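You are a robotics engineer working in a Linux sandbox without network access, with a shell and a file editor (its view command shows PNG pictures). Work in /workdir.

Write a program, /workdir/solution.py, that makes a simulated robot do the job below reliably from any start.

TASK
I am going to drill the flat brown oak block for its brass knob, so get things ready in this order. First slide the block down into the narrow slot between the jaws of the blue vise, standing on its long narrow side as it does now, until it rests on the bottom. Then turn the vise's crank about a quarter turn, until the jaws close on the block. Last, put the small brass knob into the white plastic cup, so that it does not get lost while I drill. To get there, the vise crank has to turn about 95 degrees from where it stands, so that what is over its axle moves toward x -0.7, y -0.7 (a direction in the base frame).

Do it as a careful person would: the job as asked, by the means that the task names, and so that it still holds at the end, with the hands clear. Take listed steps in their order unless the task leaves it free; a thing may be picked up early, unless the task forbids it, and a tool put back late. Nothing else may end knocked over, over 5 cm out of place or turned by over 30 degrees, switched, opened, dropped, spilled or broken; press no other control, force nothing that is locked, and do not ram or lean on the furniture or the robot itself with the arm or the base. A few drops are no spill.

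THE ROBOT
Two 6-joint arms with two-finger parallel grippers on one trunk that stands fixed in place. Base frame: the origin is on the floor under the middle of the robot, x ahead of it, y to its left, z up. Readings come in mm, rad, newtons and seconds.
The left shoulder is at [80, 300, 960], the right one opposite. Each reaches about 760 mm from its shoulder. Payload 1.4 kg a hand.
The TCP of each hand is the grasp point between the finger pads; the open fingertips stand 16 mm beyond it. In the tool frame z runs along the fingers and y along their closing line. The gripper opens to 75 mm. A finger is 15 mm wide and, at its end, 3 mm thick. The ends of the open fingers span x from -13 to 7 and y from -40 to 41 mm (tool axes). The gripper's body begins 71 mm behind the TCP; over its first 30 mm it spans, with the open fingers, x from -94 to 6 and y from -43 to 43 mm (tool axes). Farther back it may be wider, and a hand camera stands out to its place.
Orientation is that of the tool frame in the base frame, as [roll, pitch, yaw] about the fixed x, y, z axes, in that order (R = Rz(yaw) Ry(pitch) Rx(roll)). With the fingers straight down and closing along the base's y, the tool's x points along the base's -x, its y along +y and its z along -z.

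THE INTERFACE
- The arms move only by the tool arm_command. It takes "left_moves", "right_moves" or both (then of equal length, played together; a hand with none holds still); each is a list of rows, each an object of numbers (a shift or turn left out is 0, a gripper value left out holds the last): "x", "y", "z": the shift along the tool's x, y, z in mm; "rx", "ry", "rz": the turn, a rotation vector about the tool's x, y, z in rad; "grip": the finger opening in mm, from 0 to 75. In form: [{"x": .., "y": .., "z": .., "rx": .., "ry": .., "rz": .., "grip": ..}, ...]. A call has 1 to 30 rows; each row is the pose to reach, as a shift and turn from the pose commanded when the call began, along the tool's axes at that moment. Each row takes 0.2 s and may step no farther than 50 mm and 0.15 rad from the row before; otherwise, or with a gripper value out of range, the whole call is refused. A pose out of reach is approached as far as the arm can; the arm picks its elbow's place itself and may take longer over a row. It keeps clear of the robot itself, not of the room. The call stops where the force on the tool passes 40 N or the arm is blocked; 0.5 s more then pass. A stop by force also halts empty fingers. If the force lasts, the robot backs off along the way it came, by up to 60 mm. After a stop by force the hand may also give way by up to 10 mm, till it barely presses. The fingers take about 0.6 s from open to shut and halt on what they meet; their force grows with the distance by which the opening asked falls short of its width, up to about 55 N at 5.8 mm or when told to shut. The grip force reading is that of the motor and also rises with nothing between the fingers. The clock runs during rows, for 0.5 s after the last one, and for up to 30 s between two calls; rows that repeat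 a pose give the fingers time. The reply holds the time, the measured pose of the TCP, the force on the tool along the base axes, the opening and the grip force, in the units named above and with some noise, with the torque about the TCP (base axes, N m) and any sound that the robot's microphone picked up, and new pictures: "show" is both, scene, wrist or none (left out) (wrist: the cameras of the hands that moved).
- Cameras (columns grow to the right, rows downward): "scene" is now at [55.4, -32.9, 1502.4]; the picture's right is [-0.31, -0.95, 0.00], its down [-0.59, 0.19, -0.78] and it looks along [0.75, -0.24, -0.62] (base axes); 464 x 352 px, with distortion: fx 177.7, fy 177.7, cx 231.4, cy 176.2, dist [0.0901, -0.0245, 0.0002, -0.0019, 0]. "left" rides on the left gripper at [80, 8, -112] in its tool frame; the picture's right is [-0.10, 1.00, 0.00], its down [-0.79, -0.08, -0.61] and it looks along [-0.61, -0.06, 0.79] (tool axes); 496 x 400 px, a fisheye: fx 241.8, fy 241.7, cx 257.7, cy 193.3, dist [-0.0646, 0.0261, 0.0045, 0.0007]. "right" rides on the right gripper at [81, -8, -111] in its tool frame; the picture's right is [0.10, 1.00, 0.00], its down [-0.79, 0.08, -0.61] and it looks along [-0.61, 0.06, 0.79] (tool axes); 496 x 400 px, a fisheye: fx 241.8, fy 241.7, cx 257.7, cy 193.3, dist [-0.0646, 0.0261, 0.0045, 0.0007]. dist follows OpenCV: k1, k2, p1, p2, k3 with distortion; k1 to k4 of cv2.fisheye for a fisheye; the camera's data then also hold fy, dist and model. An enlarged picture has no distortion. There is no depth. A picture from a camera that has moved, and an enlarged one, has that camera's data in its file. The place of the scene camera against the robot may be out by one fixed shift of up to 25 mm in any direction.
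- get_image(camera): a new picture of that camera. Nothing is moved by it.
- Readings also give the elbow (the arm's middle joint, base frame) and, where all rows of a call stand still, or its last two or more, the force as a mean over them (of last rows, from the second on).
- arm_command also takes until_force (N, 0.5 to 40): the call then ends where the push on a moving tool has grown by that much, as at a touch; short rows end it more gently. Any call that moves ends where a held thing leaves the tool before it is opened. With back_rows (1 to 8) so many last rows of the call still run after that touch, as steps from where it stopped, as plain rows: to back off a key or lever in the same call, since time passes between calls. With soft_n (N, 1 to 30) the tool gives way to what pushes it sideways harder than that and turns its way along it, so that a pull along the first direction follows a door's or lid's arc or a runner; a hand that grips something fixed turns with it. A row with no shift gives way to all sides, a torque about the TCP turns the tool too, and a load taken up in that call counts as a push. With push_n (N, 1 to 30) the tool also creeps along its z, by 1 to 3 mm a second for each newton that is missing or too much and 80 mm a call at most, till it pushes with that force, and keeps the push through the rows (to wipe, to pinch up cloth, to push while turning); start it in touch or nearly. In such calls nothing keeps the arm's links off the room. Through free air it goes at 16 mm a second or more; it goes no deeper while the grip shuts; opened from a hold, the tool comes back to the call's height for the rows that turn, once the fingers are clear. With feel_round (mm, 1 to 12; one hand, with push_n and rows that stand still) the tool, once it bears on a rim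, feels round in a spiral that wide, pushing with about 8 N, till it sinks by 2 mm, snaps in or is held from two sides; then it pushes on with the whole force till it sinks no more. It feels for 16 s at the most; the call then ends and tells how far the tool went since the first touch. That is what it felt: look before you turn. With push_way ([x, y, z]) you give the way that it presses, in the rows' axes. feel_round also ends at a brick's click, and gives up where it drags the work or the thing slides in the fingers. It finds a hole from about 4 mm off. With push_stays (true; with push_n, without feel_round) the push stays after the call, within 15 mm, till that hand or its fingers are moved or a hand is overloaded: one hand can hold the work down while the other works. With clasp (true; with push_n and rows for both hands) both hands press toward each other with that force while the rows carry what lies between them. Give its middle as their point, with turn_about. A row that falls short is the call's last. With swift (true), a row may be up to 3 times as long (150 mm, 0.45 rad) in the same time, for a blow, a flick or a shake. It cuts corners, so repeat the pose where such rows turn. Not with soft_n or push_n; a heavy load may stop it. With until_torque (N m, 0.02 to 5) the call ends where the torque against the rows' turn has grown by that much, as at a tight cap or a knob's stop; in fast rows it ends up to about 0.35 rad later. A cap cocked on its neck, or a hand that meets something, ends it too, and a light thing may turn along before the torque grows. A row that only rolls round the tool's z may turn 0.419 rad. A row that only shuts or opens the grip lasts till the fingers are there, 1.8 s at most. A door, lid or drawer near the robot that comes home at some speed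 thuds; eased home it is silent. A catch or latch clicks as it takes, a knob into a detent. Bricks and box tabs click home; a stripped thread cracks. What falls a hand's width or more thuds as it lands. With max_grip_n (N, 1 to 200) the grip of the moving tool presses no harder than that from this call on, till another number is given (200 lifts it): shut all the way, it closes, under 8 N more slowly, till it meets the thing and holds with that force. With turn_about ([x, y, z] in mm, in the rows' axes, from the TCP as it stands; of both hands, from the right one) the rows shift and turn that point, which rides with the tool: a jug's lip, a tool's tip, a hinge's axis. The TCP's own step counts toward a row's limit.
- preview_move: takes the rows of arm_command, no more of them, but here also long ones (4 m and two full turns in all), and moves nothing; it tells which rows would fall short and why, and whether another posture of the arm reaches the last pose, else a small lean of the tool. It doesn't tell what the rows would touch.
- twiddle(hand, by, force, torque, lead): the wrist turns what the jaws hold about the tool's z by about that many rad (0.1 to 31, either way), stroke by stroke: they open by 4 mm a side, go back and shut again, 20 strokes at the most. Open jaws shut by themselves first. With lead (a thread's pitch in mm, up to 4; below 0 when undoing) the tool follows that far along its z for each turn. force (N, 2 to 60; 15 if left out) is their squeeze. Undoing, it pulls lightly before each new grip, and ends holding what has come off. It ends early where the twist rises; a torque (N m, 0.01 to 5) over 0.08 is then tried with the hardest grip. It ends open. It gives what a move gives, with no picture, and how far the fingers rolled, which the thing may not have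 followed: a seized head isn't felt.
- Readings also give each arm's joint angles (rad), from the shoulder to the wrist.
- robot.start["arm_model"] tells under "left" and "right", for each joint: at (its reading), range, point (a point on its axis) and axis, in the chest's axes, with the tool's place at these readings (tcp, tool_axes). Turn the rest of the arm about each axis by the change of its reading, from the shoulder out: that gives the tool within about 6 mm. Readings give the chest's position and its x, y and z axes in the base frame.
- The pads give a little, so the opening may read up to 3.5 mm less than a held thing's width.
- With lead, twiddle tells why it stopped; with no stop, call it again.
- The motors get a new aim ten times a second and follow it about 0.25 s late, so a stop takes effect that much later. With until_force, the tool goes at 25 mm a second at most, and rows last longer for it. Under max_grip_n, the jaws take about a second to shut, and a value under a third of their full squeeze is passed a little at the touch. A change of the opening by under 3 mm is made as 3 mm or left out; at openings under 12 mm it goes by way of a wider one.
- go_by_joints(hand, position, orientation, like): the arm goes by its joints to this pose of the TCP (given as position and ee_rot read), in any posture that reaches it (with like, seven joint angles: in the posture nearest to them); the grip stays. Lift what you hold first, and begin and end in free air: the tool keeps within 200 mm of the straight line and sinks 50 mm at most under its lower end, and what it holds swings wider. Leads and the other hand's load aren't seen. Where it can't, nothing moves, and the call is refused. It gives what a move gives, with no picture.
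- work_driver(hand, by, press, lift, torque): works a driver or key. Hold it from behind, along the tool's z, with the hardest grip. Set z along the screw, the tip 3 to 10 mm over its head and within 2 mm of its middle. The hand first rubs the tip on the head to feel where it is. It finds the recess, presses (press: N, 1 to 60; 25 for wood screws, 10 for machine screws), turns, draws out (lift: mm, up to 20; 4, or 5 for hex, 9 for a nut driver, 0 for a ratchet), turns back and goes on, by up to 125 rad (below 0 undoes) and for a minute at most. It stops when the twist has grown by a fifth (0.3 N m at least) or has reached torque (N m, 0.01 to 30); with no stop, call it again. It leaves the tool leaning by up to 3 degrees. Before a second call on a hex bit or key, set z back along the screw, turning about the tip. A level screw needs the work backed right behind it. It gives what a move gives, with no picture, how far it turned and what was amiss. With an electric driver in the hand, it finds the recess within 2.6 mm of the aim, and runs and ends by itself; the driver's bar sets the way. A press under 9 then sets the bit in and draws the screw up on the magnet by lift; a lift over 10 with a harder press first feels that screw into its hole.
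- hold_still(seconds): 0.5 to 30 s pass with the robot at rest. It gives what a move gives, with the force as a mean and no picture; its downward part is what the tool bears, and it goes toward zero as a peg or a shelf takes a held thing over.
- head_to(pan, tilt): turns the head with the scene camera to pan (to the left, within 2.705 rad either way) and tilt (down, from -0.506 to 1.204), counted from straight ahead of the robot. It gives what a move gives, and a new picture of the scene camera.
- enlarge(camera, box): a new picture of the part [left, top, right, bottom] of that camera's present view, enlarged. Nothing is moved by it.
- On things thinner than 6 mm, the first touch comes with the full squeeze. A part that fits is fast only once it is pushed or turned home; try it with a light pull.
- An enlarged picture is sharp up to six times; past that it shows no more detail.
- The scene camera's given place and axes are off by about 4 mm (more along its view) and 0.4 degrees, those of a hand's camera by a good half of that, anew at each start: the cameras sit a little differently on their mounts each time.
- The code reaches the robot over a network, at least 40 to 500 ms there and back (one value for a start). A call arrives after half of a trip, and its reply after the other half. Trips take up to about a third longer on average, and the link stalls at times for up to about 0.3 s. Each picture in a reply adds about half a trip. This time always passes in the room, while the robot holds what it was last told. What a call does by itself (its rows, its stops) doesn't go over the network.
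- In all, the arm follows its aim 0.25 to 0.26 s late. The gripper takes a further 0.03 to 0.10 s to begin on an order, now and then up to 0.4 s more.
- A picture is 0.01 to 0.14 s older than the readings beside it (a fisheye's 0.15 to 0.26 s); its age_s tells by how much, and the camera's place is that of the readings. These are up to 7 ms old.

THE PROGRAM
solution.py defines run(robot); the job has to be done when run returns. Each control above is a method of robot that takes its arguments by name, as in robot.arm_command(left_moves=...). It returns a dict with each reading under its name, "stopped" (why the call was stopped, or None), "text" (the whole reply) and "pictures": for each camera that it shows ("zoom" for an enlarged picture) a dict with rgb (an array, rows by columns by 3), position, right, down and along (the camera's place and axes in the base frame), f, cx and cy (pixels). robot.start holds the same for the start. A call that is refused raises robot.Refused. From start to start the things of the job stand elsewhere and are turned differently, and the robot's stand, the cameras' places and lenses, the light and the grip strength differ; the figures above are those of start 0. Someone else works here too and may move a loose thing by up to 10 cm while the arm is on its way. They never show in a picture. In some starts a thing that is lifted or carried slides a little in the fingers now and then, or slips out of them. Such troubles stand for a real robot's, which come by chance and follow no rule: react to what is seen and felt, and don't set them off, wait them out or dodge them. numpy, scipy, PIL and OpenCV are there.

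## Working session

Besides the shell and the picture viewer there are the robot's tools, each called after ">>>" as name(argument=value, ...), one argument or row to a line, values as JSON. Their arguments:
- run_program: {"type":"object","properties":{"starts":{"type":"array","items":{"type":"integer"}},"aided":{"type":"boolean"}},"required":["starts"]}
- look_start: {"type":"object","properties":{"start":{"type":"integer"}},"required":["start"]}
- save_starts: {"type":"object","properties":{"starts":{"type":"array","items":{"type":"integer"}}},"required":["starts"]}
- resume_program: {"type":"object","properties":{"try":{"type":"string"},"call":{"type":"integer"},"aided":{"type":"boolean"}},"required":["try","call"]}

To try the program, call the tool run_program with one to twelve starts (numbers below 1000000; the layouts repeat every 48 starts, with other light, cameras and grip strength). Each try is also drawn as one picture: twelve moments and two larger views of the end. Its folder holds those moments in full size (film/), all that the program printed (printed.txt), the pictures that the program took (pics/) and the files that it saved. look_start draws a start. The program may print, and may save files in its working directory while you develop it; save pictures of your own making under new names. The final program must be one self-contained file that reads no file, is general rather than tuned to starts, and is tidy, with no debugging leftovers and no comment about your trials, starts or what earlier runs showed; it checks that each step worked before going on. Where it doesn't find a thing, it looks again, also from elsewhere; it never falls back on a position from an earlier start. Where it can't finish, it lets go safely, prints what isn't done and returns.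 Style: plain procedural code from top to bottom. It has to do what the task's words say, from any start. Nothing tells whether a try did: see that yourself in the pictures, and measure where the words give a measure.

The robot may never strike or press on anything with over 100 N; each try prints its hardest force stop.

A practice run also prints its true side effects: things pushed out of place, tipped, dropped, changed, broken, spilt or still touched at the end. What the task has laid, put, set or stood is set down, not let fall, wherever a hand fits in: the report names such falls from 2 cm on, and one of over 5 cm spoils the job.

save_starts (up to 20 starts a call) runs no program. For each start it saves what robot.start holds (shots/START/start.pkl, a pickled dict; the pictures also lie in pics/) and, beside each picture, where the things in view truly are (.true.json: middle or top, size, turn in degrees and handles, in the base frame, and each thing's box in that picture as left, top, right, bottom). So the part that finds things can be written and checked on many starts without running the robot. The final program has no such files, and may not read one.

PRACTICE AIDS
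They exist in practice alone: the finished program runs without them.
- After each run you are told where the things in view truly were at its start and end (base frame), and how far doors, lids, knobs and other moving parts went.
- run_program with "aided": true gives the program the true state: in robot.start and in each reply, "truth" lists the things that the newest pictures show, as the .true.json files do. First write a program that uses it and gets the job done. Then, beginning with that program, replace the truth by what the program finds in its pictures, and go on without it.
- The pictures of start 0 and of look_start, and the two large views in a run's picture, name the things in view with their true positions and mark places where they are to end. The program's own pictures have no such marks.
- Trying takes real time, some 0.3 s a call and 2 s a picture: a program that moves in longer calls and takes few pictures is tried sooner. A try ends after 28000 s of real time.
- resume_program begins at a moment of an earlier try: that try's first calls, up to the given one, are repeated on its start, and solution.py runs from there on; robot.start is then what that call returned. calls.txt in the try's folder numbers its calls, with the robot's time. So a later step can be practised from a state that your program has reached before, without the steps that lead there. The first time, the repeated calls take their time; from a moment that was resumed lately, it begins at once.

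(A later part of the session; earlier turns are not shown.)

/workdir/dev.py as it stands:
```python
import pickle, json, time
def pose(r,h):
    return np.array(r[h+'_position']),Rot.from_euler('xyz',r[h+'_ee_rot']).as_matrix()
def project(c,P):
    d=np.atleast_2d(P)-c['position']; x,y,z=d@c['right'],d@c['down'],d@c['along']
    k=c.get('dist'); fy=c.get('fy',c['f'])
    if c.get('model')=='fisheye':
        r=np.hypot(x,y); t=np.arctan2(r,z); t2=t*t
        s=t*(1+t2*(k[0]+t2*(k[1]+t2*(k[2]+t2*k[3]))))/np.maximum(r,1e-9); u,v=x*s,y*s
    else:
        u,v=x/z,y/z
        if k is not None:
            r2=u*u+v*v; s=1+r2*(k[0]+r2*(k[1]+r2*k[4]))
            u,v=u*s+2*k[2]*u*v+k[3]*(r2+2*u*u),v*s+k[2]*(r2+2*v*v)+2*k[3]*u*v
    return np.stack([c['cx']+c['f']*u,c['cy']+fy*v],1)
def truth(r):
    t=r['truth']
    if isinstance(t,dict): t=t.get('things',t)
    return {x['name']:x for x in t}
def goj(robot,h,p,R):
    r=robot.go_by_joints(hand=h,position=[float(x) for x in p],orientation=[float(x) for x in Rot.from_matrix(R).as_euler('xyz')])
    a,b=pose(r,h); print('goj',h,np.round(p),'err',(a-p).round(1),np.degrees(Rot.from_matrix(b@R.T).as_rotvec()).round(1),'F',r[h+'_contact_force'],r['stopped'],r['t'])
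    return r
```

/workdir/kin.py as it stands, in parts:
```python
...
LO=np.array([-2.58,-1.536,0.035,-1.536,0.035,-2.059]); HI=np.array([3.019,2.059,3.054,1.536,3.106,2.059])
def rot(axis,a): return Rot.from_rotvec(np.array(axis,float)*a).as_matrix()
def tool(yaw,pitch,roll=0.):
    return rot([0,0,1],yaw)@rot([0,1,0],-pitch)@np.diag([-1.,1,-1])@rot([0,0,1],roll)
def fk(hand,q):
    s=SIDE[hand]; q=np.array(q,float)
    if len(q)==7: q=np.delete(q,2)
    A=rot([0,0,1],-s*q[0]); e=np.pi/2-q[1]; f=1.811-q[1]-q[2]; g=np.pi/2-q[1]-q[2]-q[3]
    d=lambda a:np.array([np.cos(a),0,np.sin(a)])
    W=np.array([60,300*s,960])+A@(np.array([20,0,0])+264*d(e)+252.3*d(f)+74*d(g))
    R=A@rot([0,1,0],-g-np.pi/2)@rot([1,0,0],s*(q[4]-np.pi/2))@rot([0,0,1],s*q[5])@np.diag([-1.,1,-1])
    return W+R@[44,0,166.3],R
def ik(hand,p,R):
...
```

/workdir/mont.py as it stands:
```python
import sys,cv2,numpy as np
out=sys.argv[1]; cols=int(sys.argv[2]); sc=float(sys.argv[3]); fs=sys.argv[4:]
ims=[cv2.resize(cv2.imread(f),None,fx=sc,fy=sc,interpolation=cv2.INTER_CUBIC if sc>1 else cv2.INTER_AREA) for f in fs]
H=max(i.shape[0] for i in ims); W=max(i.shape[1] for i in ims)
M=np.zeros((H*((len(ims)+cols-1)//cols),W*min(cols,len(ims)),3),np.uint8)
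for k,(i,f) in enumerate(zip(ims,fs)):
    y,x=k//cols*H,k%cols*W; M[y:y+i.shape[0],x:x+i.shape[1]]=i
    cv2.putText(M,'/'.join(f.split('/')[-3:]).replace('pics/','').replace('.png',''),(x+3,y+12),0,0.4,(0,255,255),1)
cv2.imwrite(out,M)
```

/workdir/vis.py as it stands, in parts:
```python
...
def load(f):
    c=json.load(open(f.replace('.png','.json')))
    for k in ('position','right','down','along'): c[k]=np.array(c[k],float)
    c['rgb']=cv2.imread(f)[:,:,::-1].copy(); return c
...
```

View /workdir/pics/m.png

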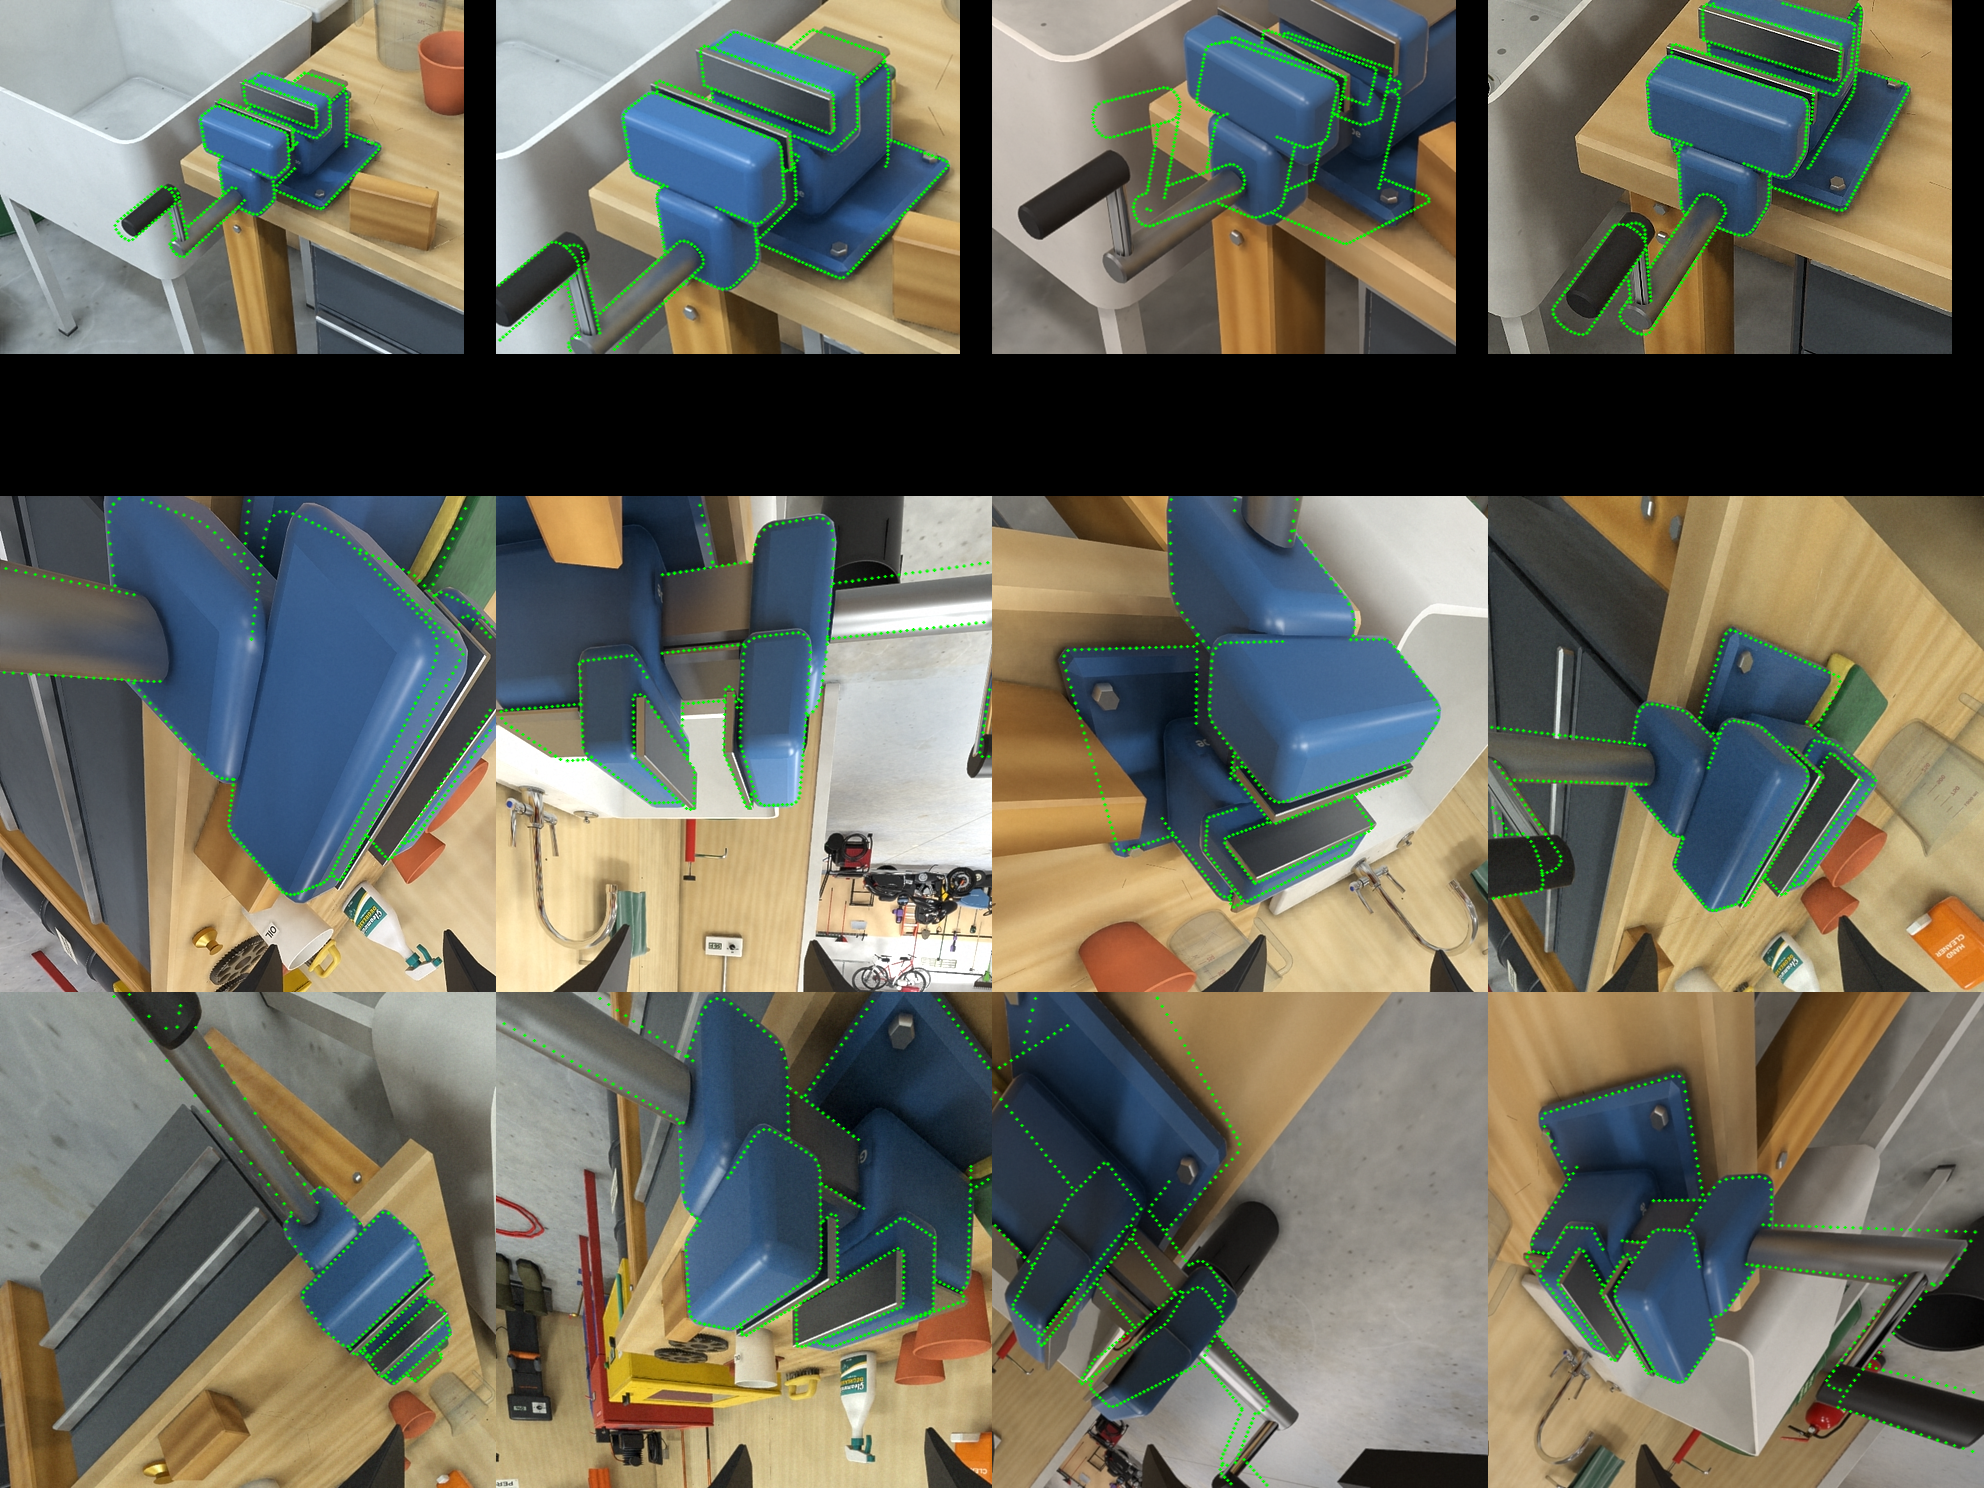

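```bash
cd /workdir; cat > r2.py <<'E'
from kin import *
for v,y in [((731.3,-66.4),45),((731.3,4.3),45),((695.9,-31.1),45),((766.6,39.6),45),((564,270),90)]:
  for off,z,dy in [(35,1025,0),(35,1090,0),(50,1020,0),(65,1015,0),(65,1015,4),(80,1080,0)]:
    out=[]
    for th in (50,60,65,70,75,80,90,100,110):
        R=tool(np.radians(y-dy),np.radians(th)); p=np.array([v[0]-off*np.cos(np.radians(y)),v[1]-off*np.sin(np.radians(y)),z])
        q,m=ik('right',p,R); out.append('%4d%s'%(m,' ' if (q>LO).all() and (q<HI).all() else '*'))
    print(v,off,z,dy,' '.join(out))
E
python3 r2.py; python3 - <<'E'
import json,numpy as np
for s in range(36):
    T={}
    for c in ['scene','left','right']:
        for t in json.load(open(f'/workdir/shots/{s}/pics/000_{c}.true.json'))['things']: T.setdefault(t['name'],t)
    v=np.array(T['vise jaws']['top']); n=np.array(T['vise crank']['axis']); n/=np.linalg.norm(n); a=np.cross([0,0,1],n)
    f=lambda k:(lambda d:'(%4d,%4d) r=%3d'%(d@n,d@a,np.hypot(*(np.array(T[k]['centre'][:2])-[60,-300]))))(np.array(T[k]['centre'])-v) if k in T else ' '*17
    b=T['oak block']; az=np.degrees(np.arctan2(b['centre'][1]+300,b['centre'][0]-60))
    print(s,'blk',f('oak block'),'psi %3d'%((b['yaw']-az+90)%180-90),'knob',f('cabinet knob'),'cup',f('oil measuring cup'),end=' |\n' if s%2 else ' | ')
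E
```

```text
(731.3, -66.4) 35 1025 0  -64   -26    -8     8    24    38    60    71    70 
(731.3, -66.4) 35 1090 0  -95   -56   -37   -19    -2    13    40    57    63 
(731.3, -66.4) 50 1020 0  -50   -13     4    21    37    51    73    84    82 
(731.3, -66.4) 65 1015 0  -37     0    17    34    50    64    86    96    94 
(731.3, -66.4) 65 1015 4  -32     5    23    40    56    70    92   103   102 
(731.3, -66.4) 80 1080 0  -59   -20    -1    16    34    50    77    94   100 
(731.3, 4.3) 35 1025 0  -80   -41   -23    -6     8    22    44    55    55 
(731.3, 4.3) 35 1090 0 -111   -71   -52   -33   -16     0    25    42    47 
(731.3, 4.3) 50 1020 0  -66   -27    -9     7    22    36    58    69    68 
(731.3, 4.3) 65 1015 0  -52   -13     4    21    37    50    72    82    81 
(731.3, 4.3) 65 1015 4  -48    -9     8    26    41    55    77    88    87 
(731.3, 4.3) 80 1080 0  -71   -32   -13     5    22    38    65    82    88 
(695.9, -31.1) 35 1025 0  -40    -2    16    33    49    64    86    98    98 
(695.9, -31.1) 35 1090 0  -73   -33   -14     4    22    38    65    83    90 
(695.9, -31.1) 50 1020 0  -26    11    30    47    63    77   100   112   111 
(695.9, -31.1) 65 1015 0  -13    25    43    61    77    91   113   125   124 
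(695.9, -31.1) 65 1015 4   -8    30    48    66    82    97   119   131   130 
(695.9, -31.1) 80 1080 0  -35     3    23    42    60    76   104   123   129 
(766.6, 39.6) 35 1025 0 -121   -83   -65   -48   -33   -19     0    11    11 
(766.6, 39.6) 35 1090 0 -150  -110   -91   -73   -56   -41   -16     0     4 
(766.6, 39.6) 50 1020 0 -106   -68   -50   -34   -18    -5    15    25    24 
(766.6, 39.6) 65 1015 0  -92   -54   -36   -19    -4     8    29    39    38 
(766.6, 39.6) 65 1015 4  -89   -50   -32   -15     0    13    33    44    43 
(766.6, 39.6) 80 1080 0 -109   -70   -51   -33   -16     0    24    40    45 
(564, 270) 35 1025 0 -139  -107   -90   -74   -59   -45   -25   -17   -22 
(564, 270) 35 1090 0 -168  -134  -117   -99   -83   -67   -41   -28   -27 
(564, 270) 50 1020 0 -129   -97   -80   -65   -50   -36   -15    -8   -14 
(564, 270) 65 1015 0 -119   -87   -71   -55   -40   -26    -6     0    -6 
(564, 270) 65 1015 4 -111   -78   -61   -45   -30   -17     2    10     5 
(564, 270) 80 1080 0 -141  -107   -90   -73   -56   -40   -14    -1    -2 
0 blk (  16,-166) r=574 psi  46 knob (  99,-292) r=536 cup ( 218,-222) r=672 | 1 blk (  21,-152) r=605 psi  51 knob (  73,-326) r=492 cup ( 202,-248) r=639 |
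2 blk (  11,-250) r=504 psi  32 knob (  16,-375) r=419 cup ( 148,-169) r=656 | 3 blk (  24,-127) r=585 psi  15 knob (  25,-321) r=427 cup ( 120,-298) r=510 |
4 blk (  26,-171) r=663 psi -49 knob ( 114,-460) r=627 cup (  98,-346) r=642 | 5 blk (  14,-178) r=536 psi  31 knob ( 130,-337) r=492 cup ( 176,-166) r=643 |
6 blk (  16,-267) r=504 psi  60 knob (   8,-408) r=388 cup ( 189,-333) r=572 | 7 blk (  25,-162) r=598 psi -50 knob (  14,-282) r=491 cup ( 142,-302) r=558 |
8 blk (   7,-132) r=617 psi  22 knob (  47,-246) r=538 cup ( 137,-310) r=549 | 9 blk (  19,-161) r=596 psi -12 knob ( 100,-333) r=506 cup ( 164,-152) r=683 |
10 blk (  24,-254) r=562 psi   9 knob (  33,-400) r=449 cup ( 217,-364) r=607 | 11 blk (  20,-142) r=596 psi  77 knob (  14,-436) r=381 cup (  95,-337) r=505 |
12 blk (  17,-136) r=618 psi -13 knob (  67,-360) r=464 cup ( 189,-360) r=556 | 13 blk (  13,-272) r=457 psi  40 knob                   cup ( 144,-189) r=604 |
14 blk (  26,-266) r=510 psi -41 knob (  16,-407) r=395 cup ( 156,-408) r=502 | 15 blk (  21,-176) r=585 psi  73 knob (  28,-321) r=467 cup ( 210,-231) r=656 |
16 blk (  21,-308) r=473 psi -14 knob (  18,-384) r=412 cup ( 132,-441) r=464 | 17 blk (  15,-210) r=538 psi  67 knob (  53,-439) r=414 cup ( 213,-244) r=655 |
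18 blk (  16,-168) r=589 psi  16 knob (  20,-304) r=475 cup ( 181,-113) r=725 | 19 blk (   6,-297) r=516 psi  30 knob (  29,-424) r=428 cup ( 209,-363) r=601 |
20 blk (  17,-324) r=419 psi   6 knob ( 117,-332) r=486 cup ( 180,-457) r=476 | 21 blk (  24,-222) r=590 psi  31 knob (  14,-412) r=426 cup ( 144,-224) r=655 |
22 blk (   5,-147) r=559 psi  28 knob (  77,-325) r=461 cup (  94,-207) r=558 | 23 blk (   6,-202) r=554 psi  28 knob (  26,-283) r=496 cup ( 115,-230) r=592 |
24 blk (   6,-291) r=581 psi  61 knob (  19,-401) r=549 cup ( 187,-468) r=698 | 25 blk (  16,-207) r=541 psi  -1 knob (  13,-423) r=388 cup ( 172,-289) r=595 |
26 blk (  10,-326) r=568 psi  73 knob (   7,-471) r=520 cup ( 162,-414) r=684 | 27 blk (  23,-224) r=502 psi  62 knob (  48,-377) r=404 cup ( 146,-323) r=514 |
28 blk (  14,-140) r=613 psi  49 knob (  94,-403) r=454 cup ( 176,-174) r=674 | 29 blk (  14,-193) r=567 psi  48 knob (  95,-335) r=501 cup ( 197,-235) r=644 |
30 blk (  24,-130) r=608 psi -82 knob (  76,-220) r=569 cup ( 118,-313) r=537 | 31 blk (  12,-207) r=553 psi  41 knob (  90,-336) r=497 cup ( 210,-352) r=577 |
32 blk (  21,-140) r=616 psi  63 knob (  26,-270) r=506 cup ( 185,-234) r=637 | 33 blk (  24,-354) r=438 psi  71 knob                   cup ( 125,-216) r=610 |
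34 blk (   5,-141) r=564 psi  28 knob ( 144,-228) r=577 cup (  91,-126) r=621 | 35 blk (   7,-214) r=545 psi  12 knob (  70,-395) r=441 cup ( 190,-188) r=672 |
```

```bash
cd /workdir; cat > dev2.py <<'E'
CMD={}
Z=np.array([0,0,1.])
def rep(r,h,tag=''):
    a,b=pose(r,h); p,R=CMD[h]
    print(tag,h[0],np.round(p),'err',(a-p).round(1),np.degrees(Rot.from_matrix(b@R.T).as_rotvec()).round(1),'F',r[h+'_contact_force'],'w',r[h+'_gripper_width'],r[h+'_grip_force'],r['stopped'],r['t'])
def gj(robot,h,p,R):
    r=robot.go_by_joints(hand=h,position=[float(x) for x in p],orientation=[float(x) for x in Rot.from_matrix(R).as_euler('xyz')])
    CMD[h]=(np.array(p,float),R); rep(r,h,'gj'); return r
def path(robot,h,poses,grip=None,tag='',**k):
    p0,R0=CMD[h]; rows=[]
    for p,R in poses:
        d=R0.T@(p-p0); w=Rot.from_matrix(R0.T@R).as_rotvec()
        rows.append(dict(zip(['x','y','z','rx','ry','rz'],map(float,np.r_[d,w]))))
        if grip is not None: rows[-1]['grip']=grip
    r=robot.arm_command(**{h+'_moves':rows},**k); CMD[h]=(np.array(poses[-1][0],float),poses[-1][1]); rep(r,h,tag)
    if r['stopped']: print(r['text'][:600]); CMD[h]=pose(r,h)
    return r
def mv(robot,h,p,R=None,step=30,**k):
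    p0,R0=CMD[h]; R=R0 if R is None else R; p=np.array(p,float); w=Rot.from_matrix(R@R0.T).as_rotvec()
    n=int(max(1,np.ceil(np.linalg.norm(p-p0)/step),np.ceil(np.linalg.norm(w)/0.12)))
    return path(robot,h,[(p0+(p-p0)*i/n,Rot.from_rotvec(w*i/n).as_matrix()@R0) for i in range(1,n+1)],**k)
def zoom(robot,cam,c,P,w):
    u=project(c,np.array(P,float))[0]; H,W=c['rgb'].shape[:2]; h=w*H/W
    x=np.clip(u[0],w,W-w); y=np.clip(u[1],h,H-h)
    return robot.enlarge(camera=cam,box=[int(x-w),int(y-h),int(x+w),int(y+h)])
def tb(r,*names):
    T=truth(r)
    for n in names:
        t=T.get(n); print('   ',n,t and (t.get('centre'),t.get('yaw'),t.get('tilt'),t.get('now')))
    return T
E
cat > e3.py <<'E'
def run(robot):
    T=truth(robot.start); h='right'
    gj(robot,'right',[230,-520,1050.],tool(-0.9,0.3))
    gj(robot,'left',[230,520,1050.],tool(0.9,0.3))
    v=np.array(T['vise jaws']['top']); n=np.array(T['vise crank']['axis']); n/=np.linalg.norm(n); a=np.cross(Z,n)
    r=robot.head_to(pan=float(np.arctan2(v[1]-60,v[0])),tilt=0.7); c=r['pictures']['scene']; T=truth(r)
    b=np.array(T['oak block']['centre']); y=np.radians((T['oak block']['yaw']+90)%180-90); d=np.array([np.cos(y),np.sin(y),0])
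    zoom(robot,'scene',c,b,25)
    R=tool(y,np.radians(88)); g=b-35*d+Z*22
    gj(robot,h,g-70*d+Z*120,R)
    print(robot.preview_move(right_moves=[dict(z=10),dict(z=400)])['text'])
    mv(robot,h,g-70*d+Z*50,show='wrist')
    for i in range(3): rep(robot.hold_still(seconds=1),h,'hold')
    mv(robot,h,g-40*d,show='wrist')
    r=mv(robot,h,g,show='wrist'); zoom(robot,'scene',c,b,25)
    r=mv(robot,h,g,grip=0,show='wrist'); print(r['text']); tb(zoom(robot,'scene',c,b,25),'oak block')
    mv(robot,h,g+Z*150,show='wrist'); tb(zoom(robot,'scene',c,b+Z*150,25),'oak block')
    R=tool(np.arctan2(a[1],a[0]),np.radians(88)); top=v-45*a+Z*(60+60+12)
    mv(robot,h,top-60*a,R,show='wrist')
    p=top.copy()
    for i in range(3):
        mv(robot,h,p,R,show='wrist'); t=tb(zoom(robot,'scene',c,v+Z*70,30),'oak block')['oak block']
        e=v-10*a+Z*(60+37.5+12)-t['centre']; p=p+e; dy=np.radians((np.degrees(np.arctan2(a[1],a[0]))-t['yaw']+90)%180-90); R=rot(Z,dy)@R
    for dz in (20,40,60,68,74):
        mv(robot,h,p-Z*dz,R,step=8,show='wrist'); tb(zoom(robot,'scene',c,v+Z*70,30),'oak block')
    mv(robot,h,p-Z*dz,R,grip=45,show='wrist'); tb(zoom(robot,'scene',c,v+Z*70,30),'oak block')
    mv(robot,h,p-Z*(dz-20)-70*a,R,show='wrist'); tb(zoom(robot,'scene',c,v+Z*70,30),'oak block')
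E
(sed '/^if __name__/,$d' kin.py; cat dev.py dev2.py e3.py) > solution.py
```

```text
(no output)
```

>>> run_program(
  starts=[12],
  aided=true,
)

```text
start 12: the program ran to its end; ended at 42 s after 38 calls; force stops 0; side effects: none; picture: runs/007_start12/film.png
truly, at the start (base frame, mm): oak block middle [647.0, -105.0, 917.0], turned 5.0 degrees; vise jaws top [731.0, 4.0, 958.0], turned -135.0 degrees; vise crank middle [625.0, 111.0, 960.0], turned to 0.0 degrees (shut 0.0, open 360.0); cabinet knob middle [524.0, -299.0, 893.0], turned -8.0 degrees; oil measuring cup middle [610.0, -385.0, 930.0], turned -94.0 degrees; drive sprocket middle [455.0, -436.0, 886.0], turned 45.0 degrees; drive sprocket middle [356.0, -535.0, 886.0], turned 45.0 degrees; rag cabinet top drawer middle [631.0, -349.0, 713.0], slid to -0.0 (shut 0.0, open 392.0); valve cover middle [504.0, -627.0, 902.0], turned 45.0 degrees; vise jaw middle [700.0, 36.0, 968.0], slid to 0.0 (shut 0.0, open 42.0)
truly, at the end (base frame, mm): oak block middle [645.0, -110.0, 917.0], turned 5.0 degrees; vise jaws top [731.0, 4.0, 958.0], turned -135.0 degrees; vise crank middle [625.0, 111.0, 960.0], turned to 0.0 degrees (shut 0.0, open 360.0); oil measuring cup middle [610.0, -385.0, 930.0], turned -94.0 degrees; vise jaw middle [700.0, 36.0, 968.0], slid to 0.0 (shut 0.0, open 42.0); sponge middle [887.0, -80.0, 896.0]; flower pot middle [877.0, -283.0, 925.0], turned 45.0 degrees
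truly, parts that move: vise crank turns from 0 (shut) to 360 (open) degrees: 0 at the start, 0 to 0 on the way, 0 at the end; rag cabinet top drawer slides from 0 (shut) to 392 (open) mm: -0 at the start, -0 to -0 on the way, -0 at the end; vise jaw slides from 0 (shut) to 42 (open) mm: 0 at the start, 0 to 0 on the way, 0 at the end
t the tool; the commanded pose is now the measured one 21.3
t: 21.3
left_position: [230.9, 521.7, 1048.0]
left_ee_rot: [3.138, 0.297, -2.245]
left_contact_force: [-0.2, 0.3, 1.1]
left_torque: [0.02, 0.0, 0.01]
left_gripper_width: 75.1
left_grip_force: 0.1
left_joint angles: [-0.911, -0.044, 0.0, 1.585, 1.304, 1.571, -0.014]
left_elbow: [64.9, 307.1, 1223.9]
right_position: [611.2, -107.7, 1051.8]
right_ee_rot: [-3.063, 1.524, -2.976]
right_contact_force: [0.1, 0.0, 0.6]
right_torque: [0.0, 0.04, 0.01]
right_gripper_width: 0.0
right_grip_force: 43.1
right_joint angles: [0.431, 0.387, 0.0, 1.817, -0.583, 1.915, 0.014]
right_elbow: [169.0, -250.1, 1204.0]
    oak block ([644.0, -110.0, 917.0], 5.0, 0, None)
 r [ 657.  -70. 1090.] err [-1.5  0.8  5.3] [ 0.3 -0.3  0. ] F [-10.8, -1.4, -2.1] w 0.0 43.1 None 23.8
 r [ 699.  -28. 1090.] err [-2.1 -2.9 10. ] [ 0.3 -0.5  0.3] F [-12.1, -4.4, -3.7] w 0.0 42.5 None 25.3
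    oak block ([644.0, -110.0, 917.0], 5.0, 0, None)
 r [ 779.   79. 1240.] err [ -68.7  -94.2 -129.1] [ -0.    0.4 -35.1] F [-6.1, -1.3, -0.2] w 0.0 42.9 None 27.0
    oak block ([644.0, -110.0, 917.0], 5.0, 0, None)
 r [ 859.  186. 1391.] err [-149.2 -200.4 -275.2] [  0.3   0.1 -75.1] F [0.0, 0.3, 0.6] w 0.0 43.4 None 28.5
    oak block ([644.0, -110.0, 917.0], 5.0, 0, None)
 r [ 939.  293. 1522.] err [-229.2 -307.3 -405.6] [   0.3    0.2 -115.1] F [-0.9, -1.4, 0.5] w 0.0 43.5 None 30.0
    oak block ([644.0, -110.0, 917.0], 5.0, 0, None)
 r [ 939.  293. 1502.] err [-229.1 -307.5 -418.7] [  -1.1    0.6 -115. ] F [13.1, 3.4, 2.5] w 0.0 43.4 None 31.9
    oak block ([644.0, -110.0, 917.0], 5.0, 0, None)
 r [ 939.  293. 1482.] err [-228.8 -307.1 -417.4] [  -0.8    0.5 -115. ] F [12.5, 3.4, 1.3] w 0.0 43.2 None 33.8
    oak block ([644.0, -110.0, 917.0], 5.0, 0, None)
 r [ 939.  293. 1474.] err [-229.2 -306.8 -416.6] [  -0.6    0.5 -114.9] F [11.3, 3.0, 4.0] w 0.0 43.1 None 35.2
    oak block ([644.0, -110.0, 917.0], 5.0, 0, None)
 r [ 939.  293. 1468.] err [-229.3 -307.1 -409.8] [ 1.00e-01  3.00e-01 -1.15e+02] F [7.6, 2.0, 1.5] w 0.0 43.4 None 36.7
    oak block ([645.0, -109.0, 917.0], 5.0, 0, None)
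 r [ 939.  293. 1468.] err [-229.2 -307.5 -409.9] [ 1.000e-01  3.000e-01 -1.151e+02] F [-2.8, -1.6, -1.7] w 45.4 0.0 None 39.0
    oak block ([645.0, -109.0, 917.0], 5.0, 0, None)
 r [ 889.  243. 1488.] err [-206.9 -191.  -418. ] [-4.000e-01  1.000e-01 -1.143e+02] F [0.6, -0.1, -1.7] w 45.4 0.0 None 40.9
    oak block ([645.0, -110.0, 917.0], 5.0, 0, None)
```

```bash
cd /workdir; R=$(ls -d runs/*_start12|tail -1); echo $R; cat $R/printed.txt | cut -c1-220; ls $R/pics/*.png | xargs -n1 basename | tr '\n' ' '
```

```text
runs/007_start12
gj r [ 230. -520. 1050.] err [ 0.4 -0.7 -4.4] [ 0.4  0.8 -0.1] F [-0.5, 1.2, -3.0] w 75.1 0.1 None 1.5
gj l [ 230.  520. 1050.] err [ 0.7  1.4 -2.6] [-0.2  0.3 -0.2] F [-0.2, -1.0, -3.1] w 75.1 0.0 None 3.0
gj r [ 542. -114. 1059.] err [ 0.5 -0.1  8.5] [ 0.1 -0.7  0.4] F [0.1, -0.3, 3.6] w 75.1 0.1 None 6.8
right hand would fall short: row 2 (row 2: the arm is stretched; short by 156.0 mm and 0.0 rad; no clear posture reaches the last pose from here)
 r [ 542. -114.  989.] err [0.7 1.7 5.5] [-0.  -0.4  0.2] F [-0.3, 0.5, 3.3] w 75.1 0.1 None 8.4
hold r [ 542. -114.  989.] err [1.  0.6 4.9] [-0.1 -0.4  0.2] F [0.9, -0.2, 1.9] w 75.1 0.2 None 10.3
hold r [ 542. -114.  989.] err [0.9 0.5 4.7] [-0.1 -0.3  0.1] F [0.3, -0.2, 1.5] w 75.1 0.2 None 12.1
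hold r [ 542. -114.  989.] err [0.9 0.5 4.6] [-0.1 -0.3  0.1] F [0.1, -0.6, 2.4] w 75.1 0.0 None 13.8
 r [ 572. -112.  939.] err [-4.  -2.5 -0.4] [-0.4  0.3 -0.1] F [-4.6, -1.8, 2.8] w 75.1 0.2 None 15.0
 r [ 612. -108.  939.] err [-3.  -1.1  4.4] [ 0.1 -0.7 -0.1] F [-6.6, -1.6, 1.6] w 75.1 0.0 None 16.3
 r [ 612. -108.  939.] err [-2.9 -0.6  2.6] [ 0.2 -0.5 -0. ] F [-3.8, -1.4, 0.8] w 29.5 56.1 None 18.7
t: 18.7
left_position: [230.9, 521.5, 1048.0]
left_ee_rot: [3.136, 0.295, -2.246]
left_contact_force: [0.8, 0.3, -0.8]
left_mean force: [0.18, -0.23, -1.13]
left_torque: [0.07, 0.03, -0.01]
left_gripper_width: 75.1
left_grip_force: 0.1
left_joint angles: [-0.911, -0.044, 0.0, 1.585, 1.304, 1.571, -0.014]
left_elbow: [64.9, 307.1, 1223.9]
right_position: [609.2, -108.7, 941.6]
right_ee_rot: [3.009, 1.545, 3.096]
right_contact_force: [-3.8, -1.4, 0.8]
right_mean force: [-3.85, -1.17, 1.07]
right_torque: [0.06, -0.13, -0.06]
right_gripper_width: 29.5
right_grip_force: 56.1
right_joint angles: [0.431, 0.627, 0.0, 1.991, -1.019, 1.913, 0.012]
right_elbow: [219.0, -227.0, 1173.9]
right joints allow a turn about the tool's z of: [1.92, -1.92]
chest position: [0.1, 0.1, 960.0]
chest axes: [[1.0, 0.0, 0.0], [0.0, 1.0, 0.0], [0.0, 0.0, 1.0]]
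head pan, tilt: [-0.079, 0.702]
    oak block ([647.0, -106.0, 918.0], 4.0, 4, None)
 r [ 612. -108. 1089.] err [ -0.9   0.4 -37.2] [-0.3  0.7 -0. ] F [0.1, 0.0, 0.6] w 0.0 43.1 stopped in row 5 (right hand): the held thing left the tool; the commanded pose is now the measured one 21.3
t: 21.3
left_position: [230.9, 521.7, 1048.0]
left_ee_rot: [3.138, 0.297, -2.245]
left_contact_force: [-0.2, 0.3, 1.1]
left_torque: [0.02, 0.0, 0.01]
left_gripper_width: 75.1
left_grip_force: 0.1
left_joint angles: [-0.911, -0.044, 0.0, 1.585, 1.304, 1.571, -0.014]
left_elbow: [64.9, 307.1, 1223.9]
right_position: [611.2, -107.7, 1051.8]
right_ee_rot: [-3.063, 1.524, -2.976]
right_contact_force: [0.1, 0.0, 0.6]
right_torque: [0.0, 0.04, 0.01]
right_gripper_width: 0.0
right_grip_force: 43.1
right_joint angles: [0.431, 0.387, 0.0, 1.817, -0.583, 1.915, 0.014]
right_elbow: [169.0, -250.1, 1204.0]
    oak block ([644.0, -110.0, 917.0], 5.0, 0, None)
 r [ 657.  -70. 1090.] err [-1.5  0.8  5.3] [ 0.3 -0.3  0. ] F [-10.8, -1.4, -2.1] w 0.0 43.1 None 23.8
 r [ 699.  -28. 1090.] err [-2.1 -2.9 10. ] [ 0.3 -0.5  0.3] F [-12.1, -4.4, -3.7] w 0.0 42.5 None 25.3
    oak block ([644.0, -110.0, 917.0], 5.0, 0, None)
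 r [ 779.   79. 1240.] err [ -68.7  -94.2 -129.1] [ -0.    0.4 -35.1] F [-6.1, -1.3, -0.2] w 0.0 42.9 None 27.0
    oak block ([644.0, -110.0, 917.0], 5.0, 0, None)
 r [ 859.  186. 1391.] err [-149.2 -200.4 -275.2] [  0.3   0.1 -75.1] F [0.0, 0.3, 0.6] w 0.0 43.4 None 28.5
    oak block ([644.0, -110.0, 917.0], 5.0, 0, None)
 r [ 939.  293. 1522.] err [-229.2 -307.3 -405.6] [   0.3    0.2 -115.1] F [-0.9, -1.4, 0.5] w 0.0 43.5 None 30.0
    oak block ([644.0, -110.0, 917.0], 5.0, 0, None)
 r [ 939.  293. 1502.] err [-229.1 -307.5 -418.7] [  -1.1    0.6 -115. ] F [13.1, 3.4, 2.5] w 0.0 43.4 None 31.9
    oak block ([644.0, -110.0, 917.0], 5.0, 0, None)
 r [ 939.  293. 1482.] err [-228.8 -307.1 -417.4] [  -0.8    0.5 -115. ] F [12.5, 3.4, 1.3] w 0.0 43.2 None 33.8
    oak block ([644.0, -110.0, 917.0], 5.0, 0, None)
 r [ 939.  293. 1474.] err [-229.2 -306.8 -416.6] [  -0.6    0.5 -114.9] F [11.3, 3.0, 4.0] w 0.0 43.1 None 35.2
    oak block ([644.0, -110.0, 917.0], 5.0, 0, None)
 r [ 939.  293. 1468.] err [-229.3 -307.1 -409.8] [ 1.00e-01  3.00e-01 -1.15e+02] F [7.6, 2.0, 1.5] w 0.0 43.4 None 36.7
    oak block ([645.0, -109.0, 917.0], 5.0, 0, None)
 r [ 939.  293. 1468.] err [-229.2 -307.5 -409.9] [ 1.000e-01  3.000e-01 -1.151e+02] F [-2.8, -1.6, -1.7] w 45.4 0.0 None 39.0
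    oak block ([645.0, -109.0, 917.0], 5.0, 0, None)
 r [ 889.  243. 1488.] err [-206.9 -191.  -418. ] [-4.000e-01  1.000e-01 -1.143e+02] F [0.6, -0.1, -1.7] w 45.4 0.0 None 40.9
    oak block ([645.0, -110.0, 917.0], 5.0, 0, None)
000_left.png 000_right.png 000_scene.png 003_scene.png 004_zoom.png 007_right.png 012_right.png 013_right.png 015_zoom.png 016_right.png 017_zoom.png 018_right.png 020_zoom.png 021_right.png 022_right.png 023_zoom.png 024_right.png 026_zoom.png 027_right.png 028_zoom.png 029_right.png 030_zoom.png 031_right.png 032_zoom.png 034_right.png 035_zoom.png 036_right.png 037_zoom.png 038_right.png 039_zoom.png 040_right.png 042_zoom.png 043_right.png 044_zoom.png 
```

```bash
cd /workdir; P=runs/007_start12/pics; python3 mont.py pics/m.png 4 0.95 $P/007_right.png $P/012_right.png $P/013_right.png $P/016_right.png $P/017_zoom.png $P/020_zoom.png $P/021_right.png $P/024_right.png; sed -n 14,20p runs/007_start12/calls.txt; ls runs/007_start12/film
```

```text
14 18.7 s arm_command
15 19.1 s enlarge
16 21.3 s arm_command
17 21.7 s enlarge
18 23.8 s arm_command
19 25.3 s arm_command
20 25.7 s enlarge
00_0s.png
01_4s.png
02_4s.png
03_10s.png
04_16s.png
05_21s.png
06_21s.png
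07_27s.png
08_32s.png
09_39s.png
10_39s.png
11_42s.png
```

View /workdir/pics/m.png

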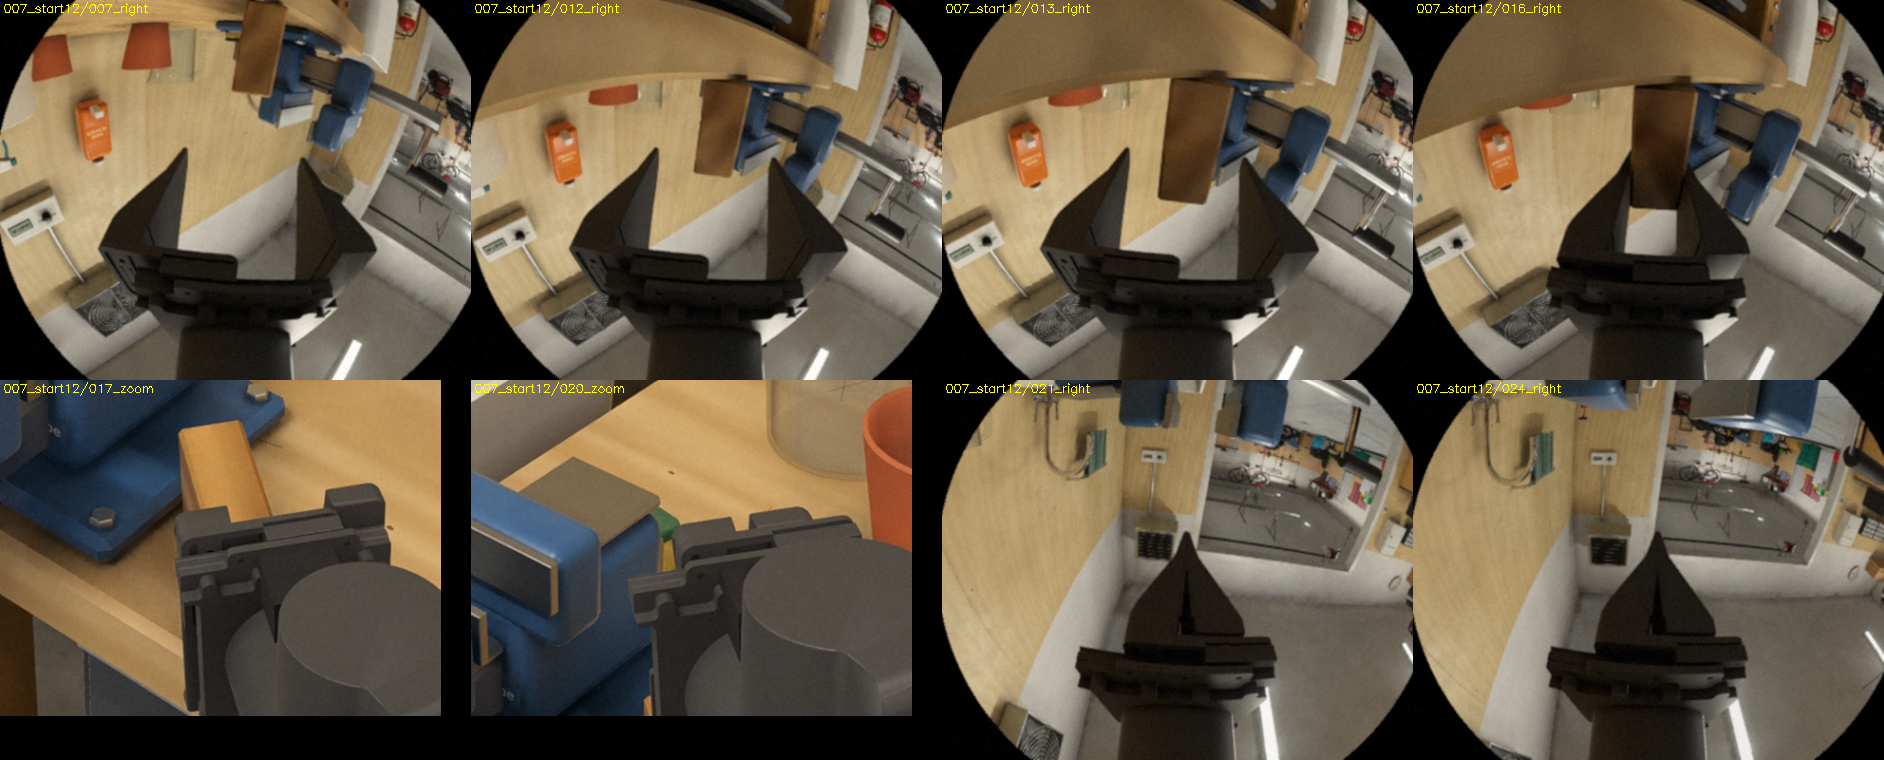

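```bash
cd /workdir; cat > e4.py <<'E'
def run(robot):
    h='right'; y=np.radians(5); d=np.array([np.cos(y),np.sin(y),0]); b=np.array([647,-105,917.])
    R=tool(y,np.radians(88)); g=b-35*d+Z*22; CMD[h]=(g,R)
    for dz in (8,16,24,32,45,60,100,150):
        r=mv(robot,h,g+Z*dz,step=10,show='wrist'); tb(r,'oak block')
        if r['stopped']: break
    for i in range(3):
        rep(robot.hold_still(seconds=3),h); tb(robot.get_image(camera='right'),'oak block')
E
(sed '/^if __name__/,$d' kin.py; cat dev.py dev2.py e4.py) > solution.py; sed -i "s/if r\['stopped'\]: print(r\['text'\]\[:600\]); CMD/if r['stopped']: CMD/" dev2.py solution.py
```

```text
(no output)
```

>>> resume_program(
  try="runs/007_start12",
  call=15,
  aided=true,
)

```text
start 12: the program ran to its end; ended at 40 s after 13 calls; force stops 0; side effects: none; picture: runs/008_start12/film.png
truly, at the start (base frame, mm): oak block middle [647.0, -105.0, 917.0], turned 5.0 degrees; vise jaws top [731.0, 4.0, 958.0], turned -135.0 degrees; vise crank middle [625.0, 111.0, 960.0], turned to 0.0 degrees (shut 0.0, open 360.0); cabinet knob middle [524.0, -299.0, 893.0], turned -8.0 degrees; oil measuring cup middle [610.0, -385.0, 930.0], turned -94.0 degrees; drive sprocket middle [455.0, -436.0, 886.0], turned 45.0 degrees; drive sprocket middle [356.0, -535.0, 886.0], turned 45.0 degrees; rag cabinet top drawer middle [631.0, -349.0, 713.0], slid to -0.0 (shut 0.0, open 392.0); valve cover middle [504.0, -627.0, 902.0], turned 45.0 degrees; vise jaw middle [700.0, 36.0, 968.0], slid to 0.0 (shut 0.0, open 42.0)
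truly, at the end (base frame, mm): oak block middle [615.0, -163.0, 895.0], turned 14.0 degrees; vise jaws top [731.0, 4.0, 958.0], turned -135.0 degrees; vise crank middle [625.0, 111.0, 960.0], turned to 0.0 degrees (shut 0.0, open 360.0); oil measuring cup middle [610.0, -385.0, 930.0], turned -94.0 degrees; vise jaw middle [700.0, 36.0, 968.0], slid to 0.0 (shut 0.0, open 42.0); sponge middle [887.0, -80.0, 896.0]; flower pot middle [877.0, -283.0, 925.0], turned 45.0 degrees; rag cabinet top drawer middle [631.0, -349.0, 713.0], slid to -0.0 (shut 0.0, open 392.0); measuring jug middle [1025.0, -247.0, 952.0], turned 45.0 degrees
truly, parts that move: vise crank turns from 0 (shut) to 360 (open) degrees: 0 at the start, 0 to 0 on the way, 0 at the end; rag cabinet top drawer slides from 0 (shut) to 392 (open) mm: -0 at the start, -0 to -0 on the way, -0 at the end; vise jaw slides from 0 (shut) to 42 (open) mm: 0 at the start, 0 to 0 on the way, 0 at the end
 r [ 612. -108.  947.] err [-1.8  0.7 -4.4] [ 0.1 -0.3 -0. ] F [-1.8, -0.1, -3.0] w 29.5 56.3 None 20.2
    oak block ([648.0, -106.0, 919.0], 4.0, 4, None)
 r [ 612. -108.  955.] err [ -1.5   0.3 -10.7] [-0.3  0.6  0. ] F [-0.1, -0.1, -2.8] w 29.5 55.8 None 21.3
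    oak block ([648.0, -106.0, 920.0], 4.0, 4, None)
 r [ 612. -108.  963.] err [ -2.7  -1.  -15. ] [-0.8  1.7  0.1] F [-0.5, -0.5, -5.7] w 30.4 0.1 None 22.4
    oak block ([646.0, -107.0, 918.0], 4.0, 3, None)
 r [ 612. -108.  971.] err [ -3.6  -0.4 -21.6] [-1.2  2.6  0.1] F [-0.1, -0.6, -3.8] w 29.5 55.7 None 23.5
    oak block ([645.0, -107.0, 919.0], 5.0, 4, None)
 r [ 612. -108.  984.] err [ -5.5  -1.3 -30.7] [-1.9  4.1  0. ] F [-0.3, 0.2, -3.5] w 29.5 55.3 None 24.8
    oak block ([642.0, -108.0, 922.0], 5.0, 5, None)
 r [ 612. -108.  999.] err [ -3.8  -1.4 -29.5] [-1.8  3.8 -0. ] F [0.1, 0.2, -4.5] w 29.5 55.3 None 26.1
    oak block ([644.0, -108.0, 938.0], 5.0, 5, None)
 r [ 612. -108. 1039.] err [-0.2  0.5 -6.6] [-0.3  0.5  0. ] F [0.2, -0.3, -0.2] w 19.6 0.1 stopped in row 4 (right hand): the held thing left the tool; the commanded pose is now the measured one 27.8
    oak block ([615.0, -163.0, 896.0], 14.0, 90, None)
 r [ 612. -108. 1032.] err [-0.1  0.2 -0.2] [0.  0.  0.1] F [0.6, 0.6, 0.3] w 0.0 42.8 None 31.7
    oak block ([615.0, -163.0, 895.0], 14.0, 90, None)
 r [ 612. -108. 1032.] err [-0.1  0.2 -0.2] [0.  0.  0.1] F [-0.2, -0.4, 0.5] w 0.0 43.6 None 35.8
    oak block ([615.0, -163.0, 895.0], 14.0, 90, None)
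 r [ 612. -108. 1032.] err [-0.1  0.2 -0.2] [0.  0.  0.1] F [-0.1, 0.5, 0.3] w 0.0 43.0 None 40.0
    oak block ([615.0, -163.0, 895.0], 14.0, 90, None)
```

```bash
cd /workdir; cat >> dev2.py <<'E'
def qm(r,h): return np.delete(np.array(r[h+'_joint angles']),2)
def rep(r,h,tag=''):
    a,b=pose(r,h); p,R=CMD[h]
    print('%5.1f'%r['t'],tag,h[0],np.round(a).astype(int),'e',np.round(a-p).astype(int),'dq',np.round(1000*(ik(h,p,R)[0]-qm(r,h))).astype(int),'F',np.round(r[h+'_contact_force']).astype(int),'w',r[h+'_gripper_width'],round(r[h+'_grip_force']),(r['stopped'] or '')[:70])
LAST={}
def settle(robot,h,p,R,n=3,r=None,**k):
    q=ik(h,np.array(p,float),R)[0]
    for i in range(n):
        e=0 if r is None else ik(h,*CMD[h])[0]-qm(r,h)
        r=mv(robot,h,*fk(h,q+e),**k)
        if r['stopped'] or np.linalg.norm(pose(r,h)[0]-p)<2: break
    return r
E
cat > e5.py <<'E'
def run(robot):
    T=truth(robot.start); h='right'
    gj(robot,'right',[230,-520,1050.],tool(-0.9,0.3))
    gj(robot,'left',[230,520,1050.],tool(0.9,0.3))
    v=np.array(T['vise jaws']['top']); n=np.array(T['vise crank']['axis']); n/=np.linalg.norm(n); a=np.cross(Z,n)
    r=robot.head_to(pan=float(np.arctan2(v[1]-60,v[0])),tilt=0.7); c=r['pictures']['scene']; T=truth(r)
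    zoom(robot,'scene',c,v+Z*30,36)
    b=np.array(T['oak block']['centre']); y=np.radians((T['oak block']['yaw']+90)%180-90); d=np.array([np.cos(y),np.sin(y),0])
    R=tool(y,np.radians(85)); g=b-48*d+Z*15
    gj(robot,h,g-60*d+Z*120,R)
    r=mv(robot,h,g-60*d+Z*60,show='wrist')
    T=truth(r); b=np.array(T['oak block']['centre']); g=b-48*d+Z*15
    r=settle(robot,h,g,R,r=r); robot.get_image(camera=h)
    r=mv(robot,h,*CMD[h],grip=0)
    r=mv(robot,h,g+Z*170,step=15,show='wrist'); tb(zoom(robot,'scene',c,b+Z*150,30),'oak block')
    if r['stopped']: return
    R=tool(np.arctan2(a[1],a[0]),np.radians(85)); p=v-70*a+Z*(60+52+15)
    r=settle(robot,h,p-20*a,R,n=1,r=r,step=15)
    for i,(s,z) in enumerate([(25,75),(25,75),(20,45),(17,20),(15,0),(15,-4)]):
        if r['stopped']: return
        r=settle(robot,h,p,R,r=r,n=2,step=10,show='wrist'); t=tb(zoom(robot,'scene',c,v+Z*60-20*a,36),'oak block')['oak block']
        p,Rm=pose(r,h); p=p+v-s*a+Z*(z+37.5)-t['centre']; dy=np.radians((np.degrees(np.arctan2(a[1],a[0]))-t['yaw']+90)%180-90); R=rot(Z,dy)@R
    r=settle(robot,h,p,R,r=r,n=3,step=10,show='wrist'); tb(zoom(robot,'scene',c,v+Z*60-20*a,36),'oak block')
    r=mv(robot,h,*CMD[h],grip=42,show='wrist'); tb(r,'oak block')
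    r=mv(robot,h,CMD[h][0]-60*a,show='wrist'); tb(zoom(robot,'scene',c,v+Z*60-20*a,36),'oak block')
E
(sed '/^if __name__/,$d' kin.py; cat dev.py dev2.py e5.py) > solution.py
```

```text
(no output)
```

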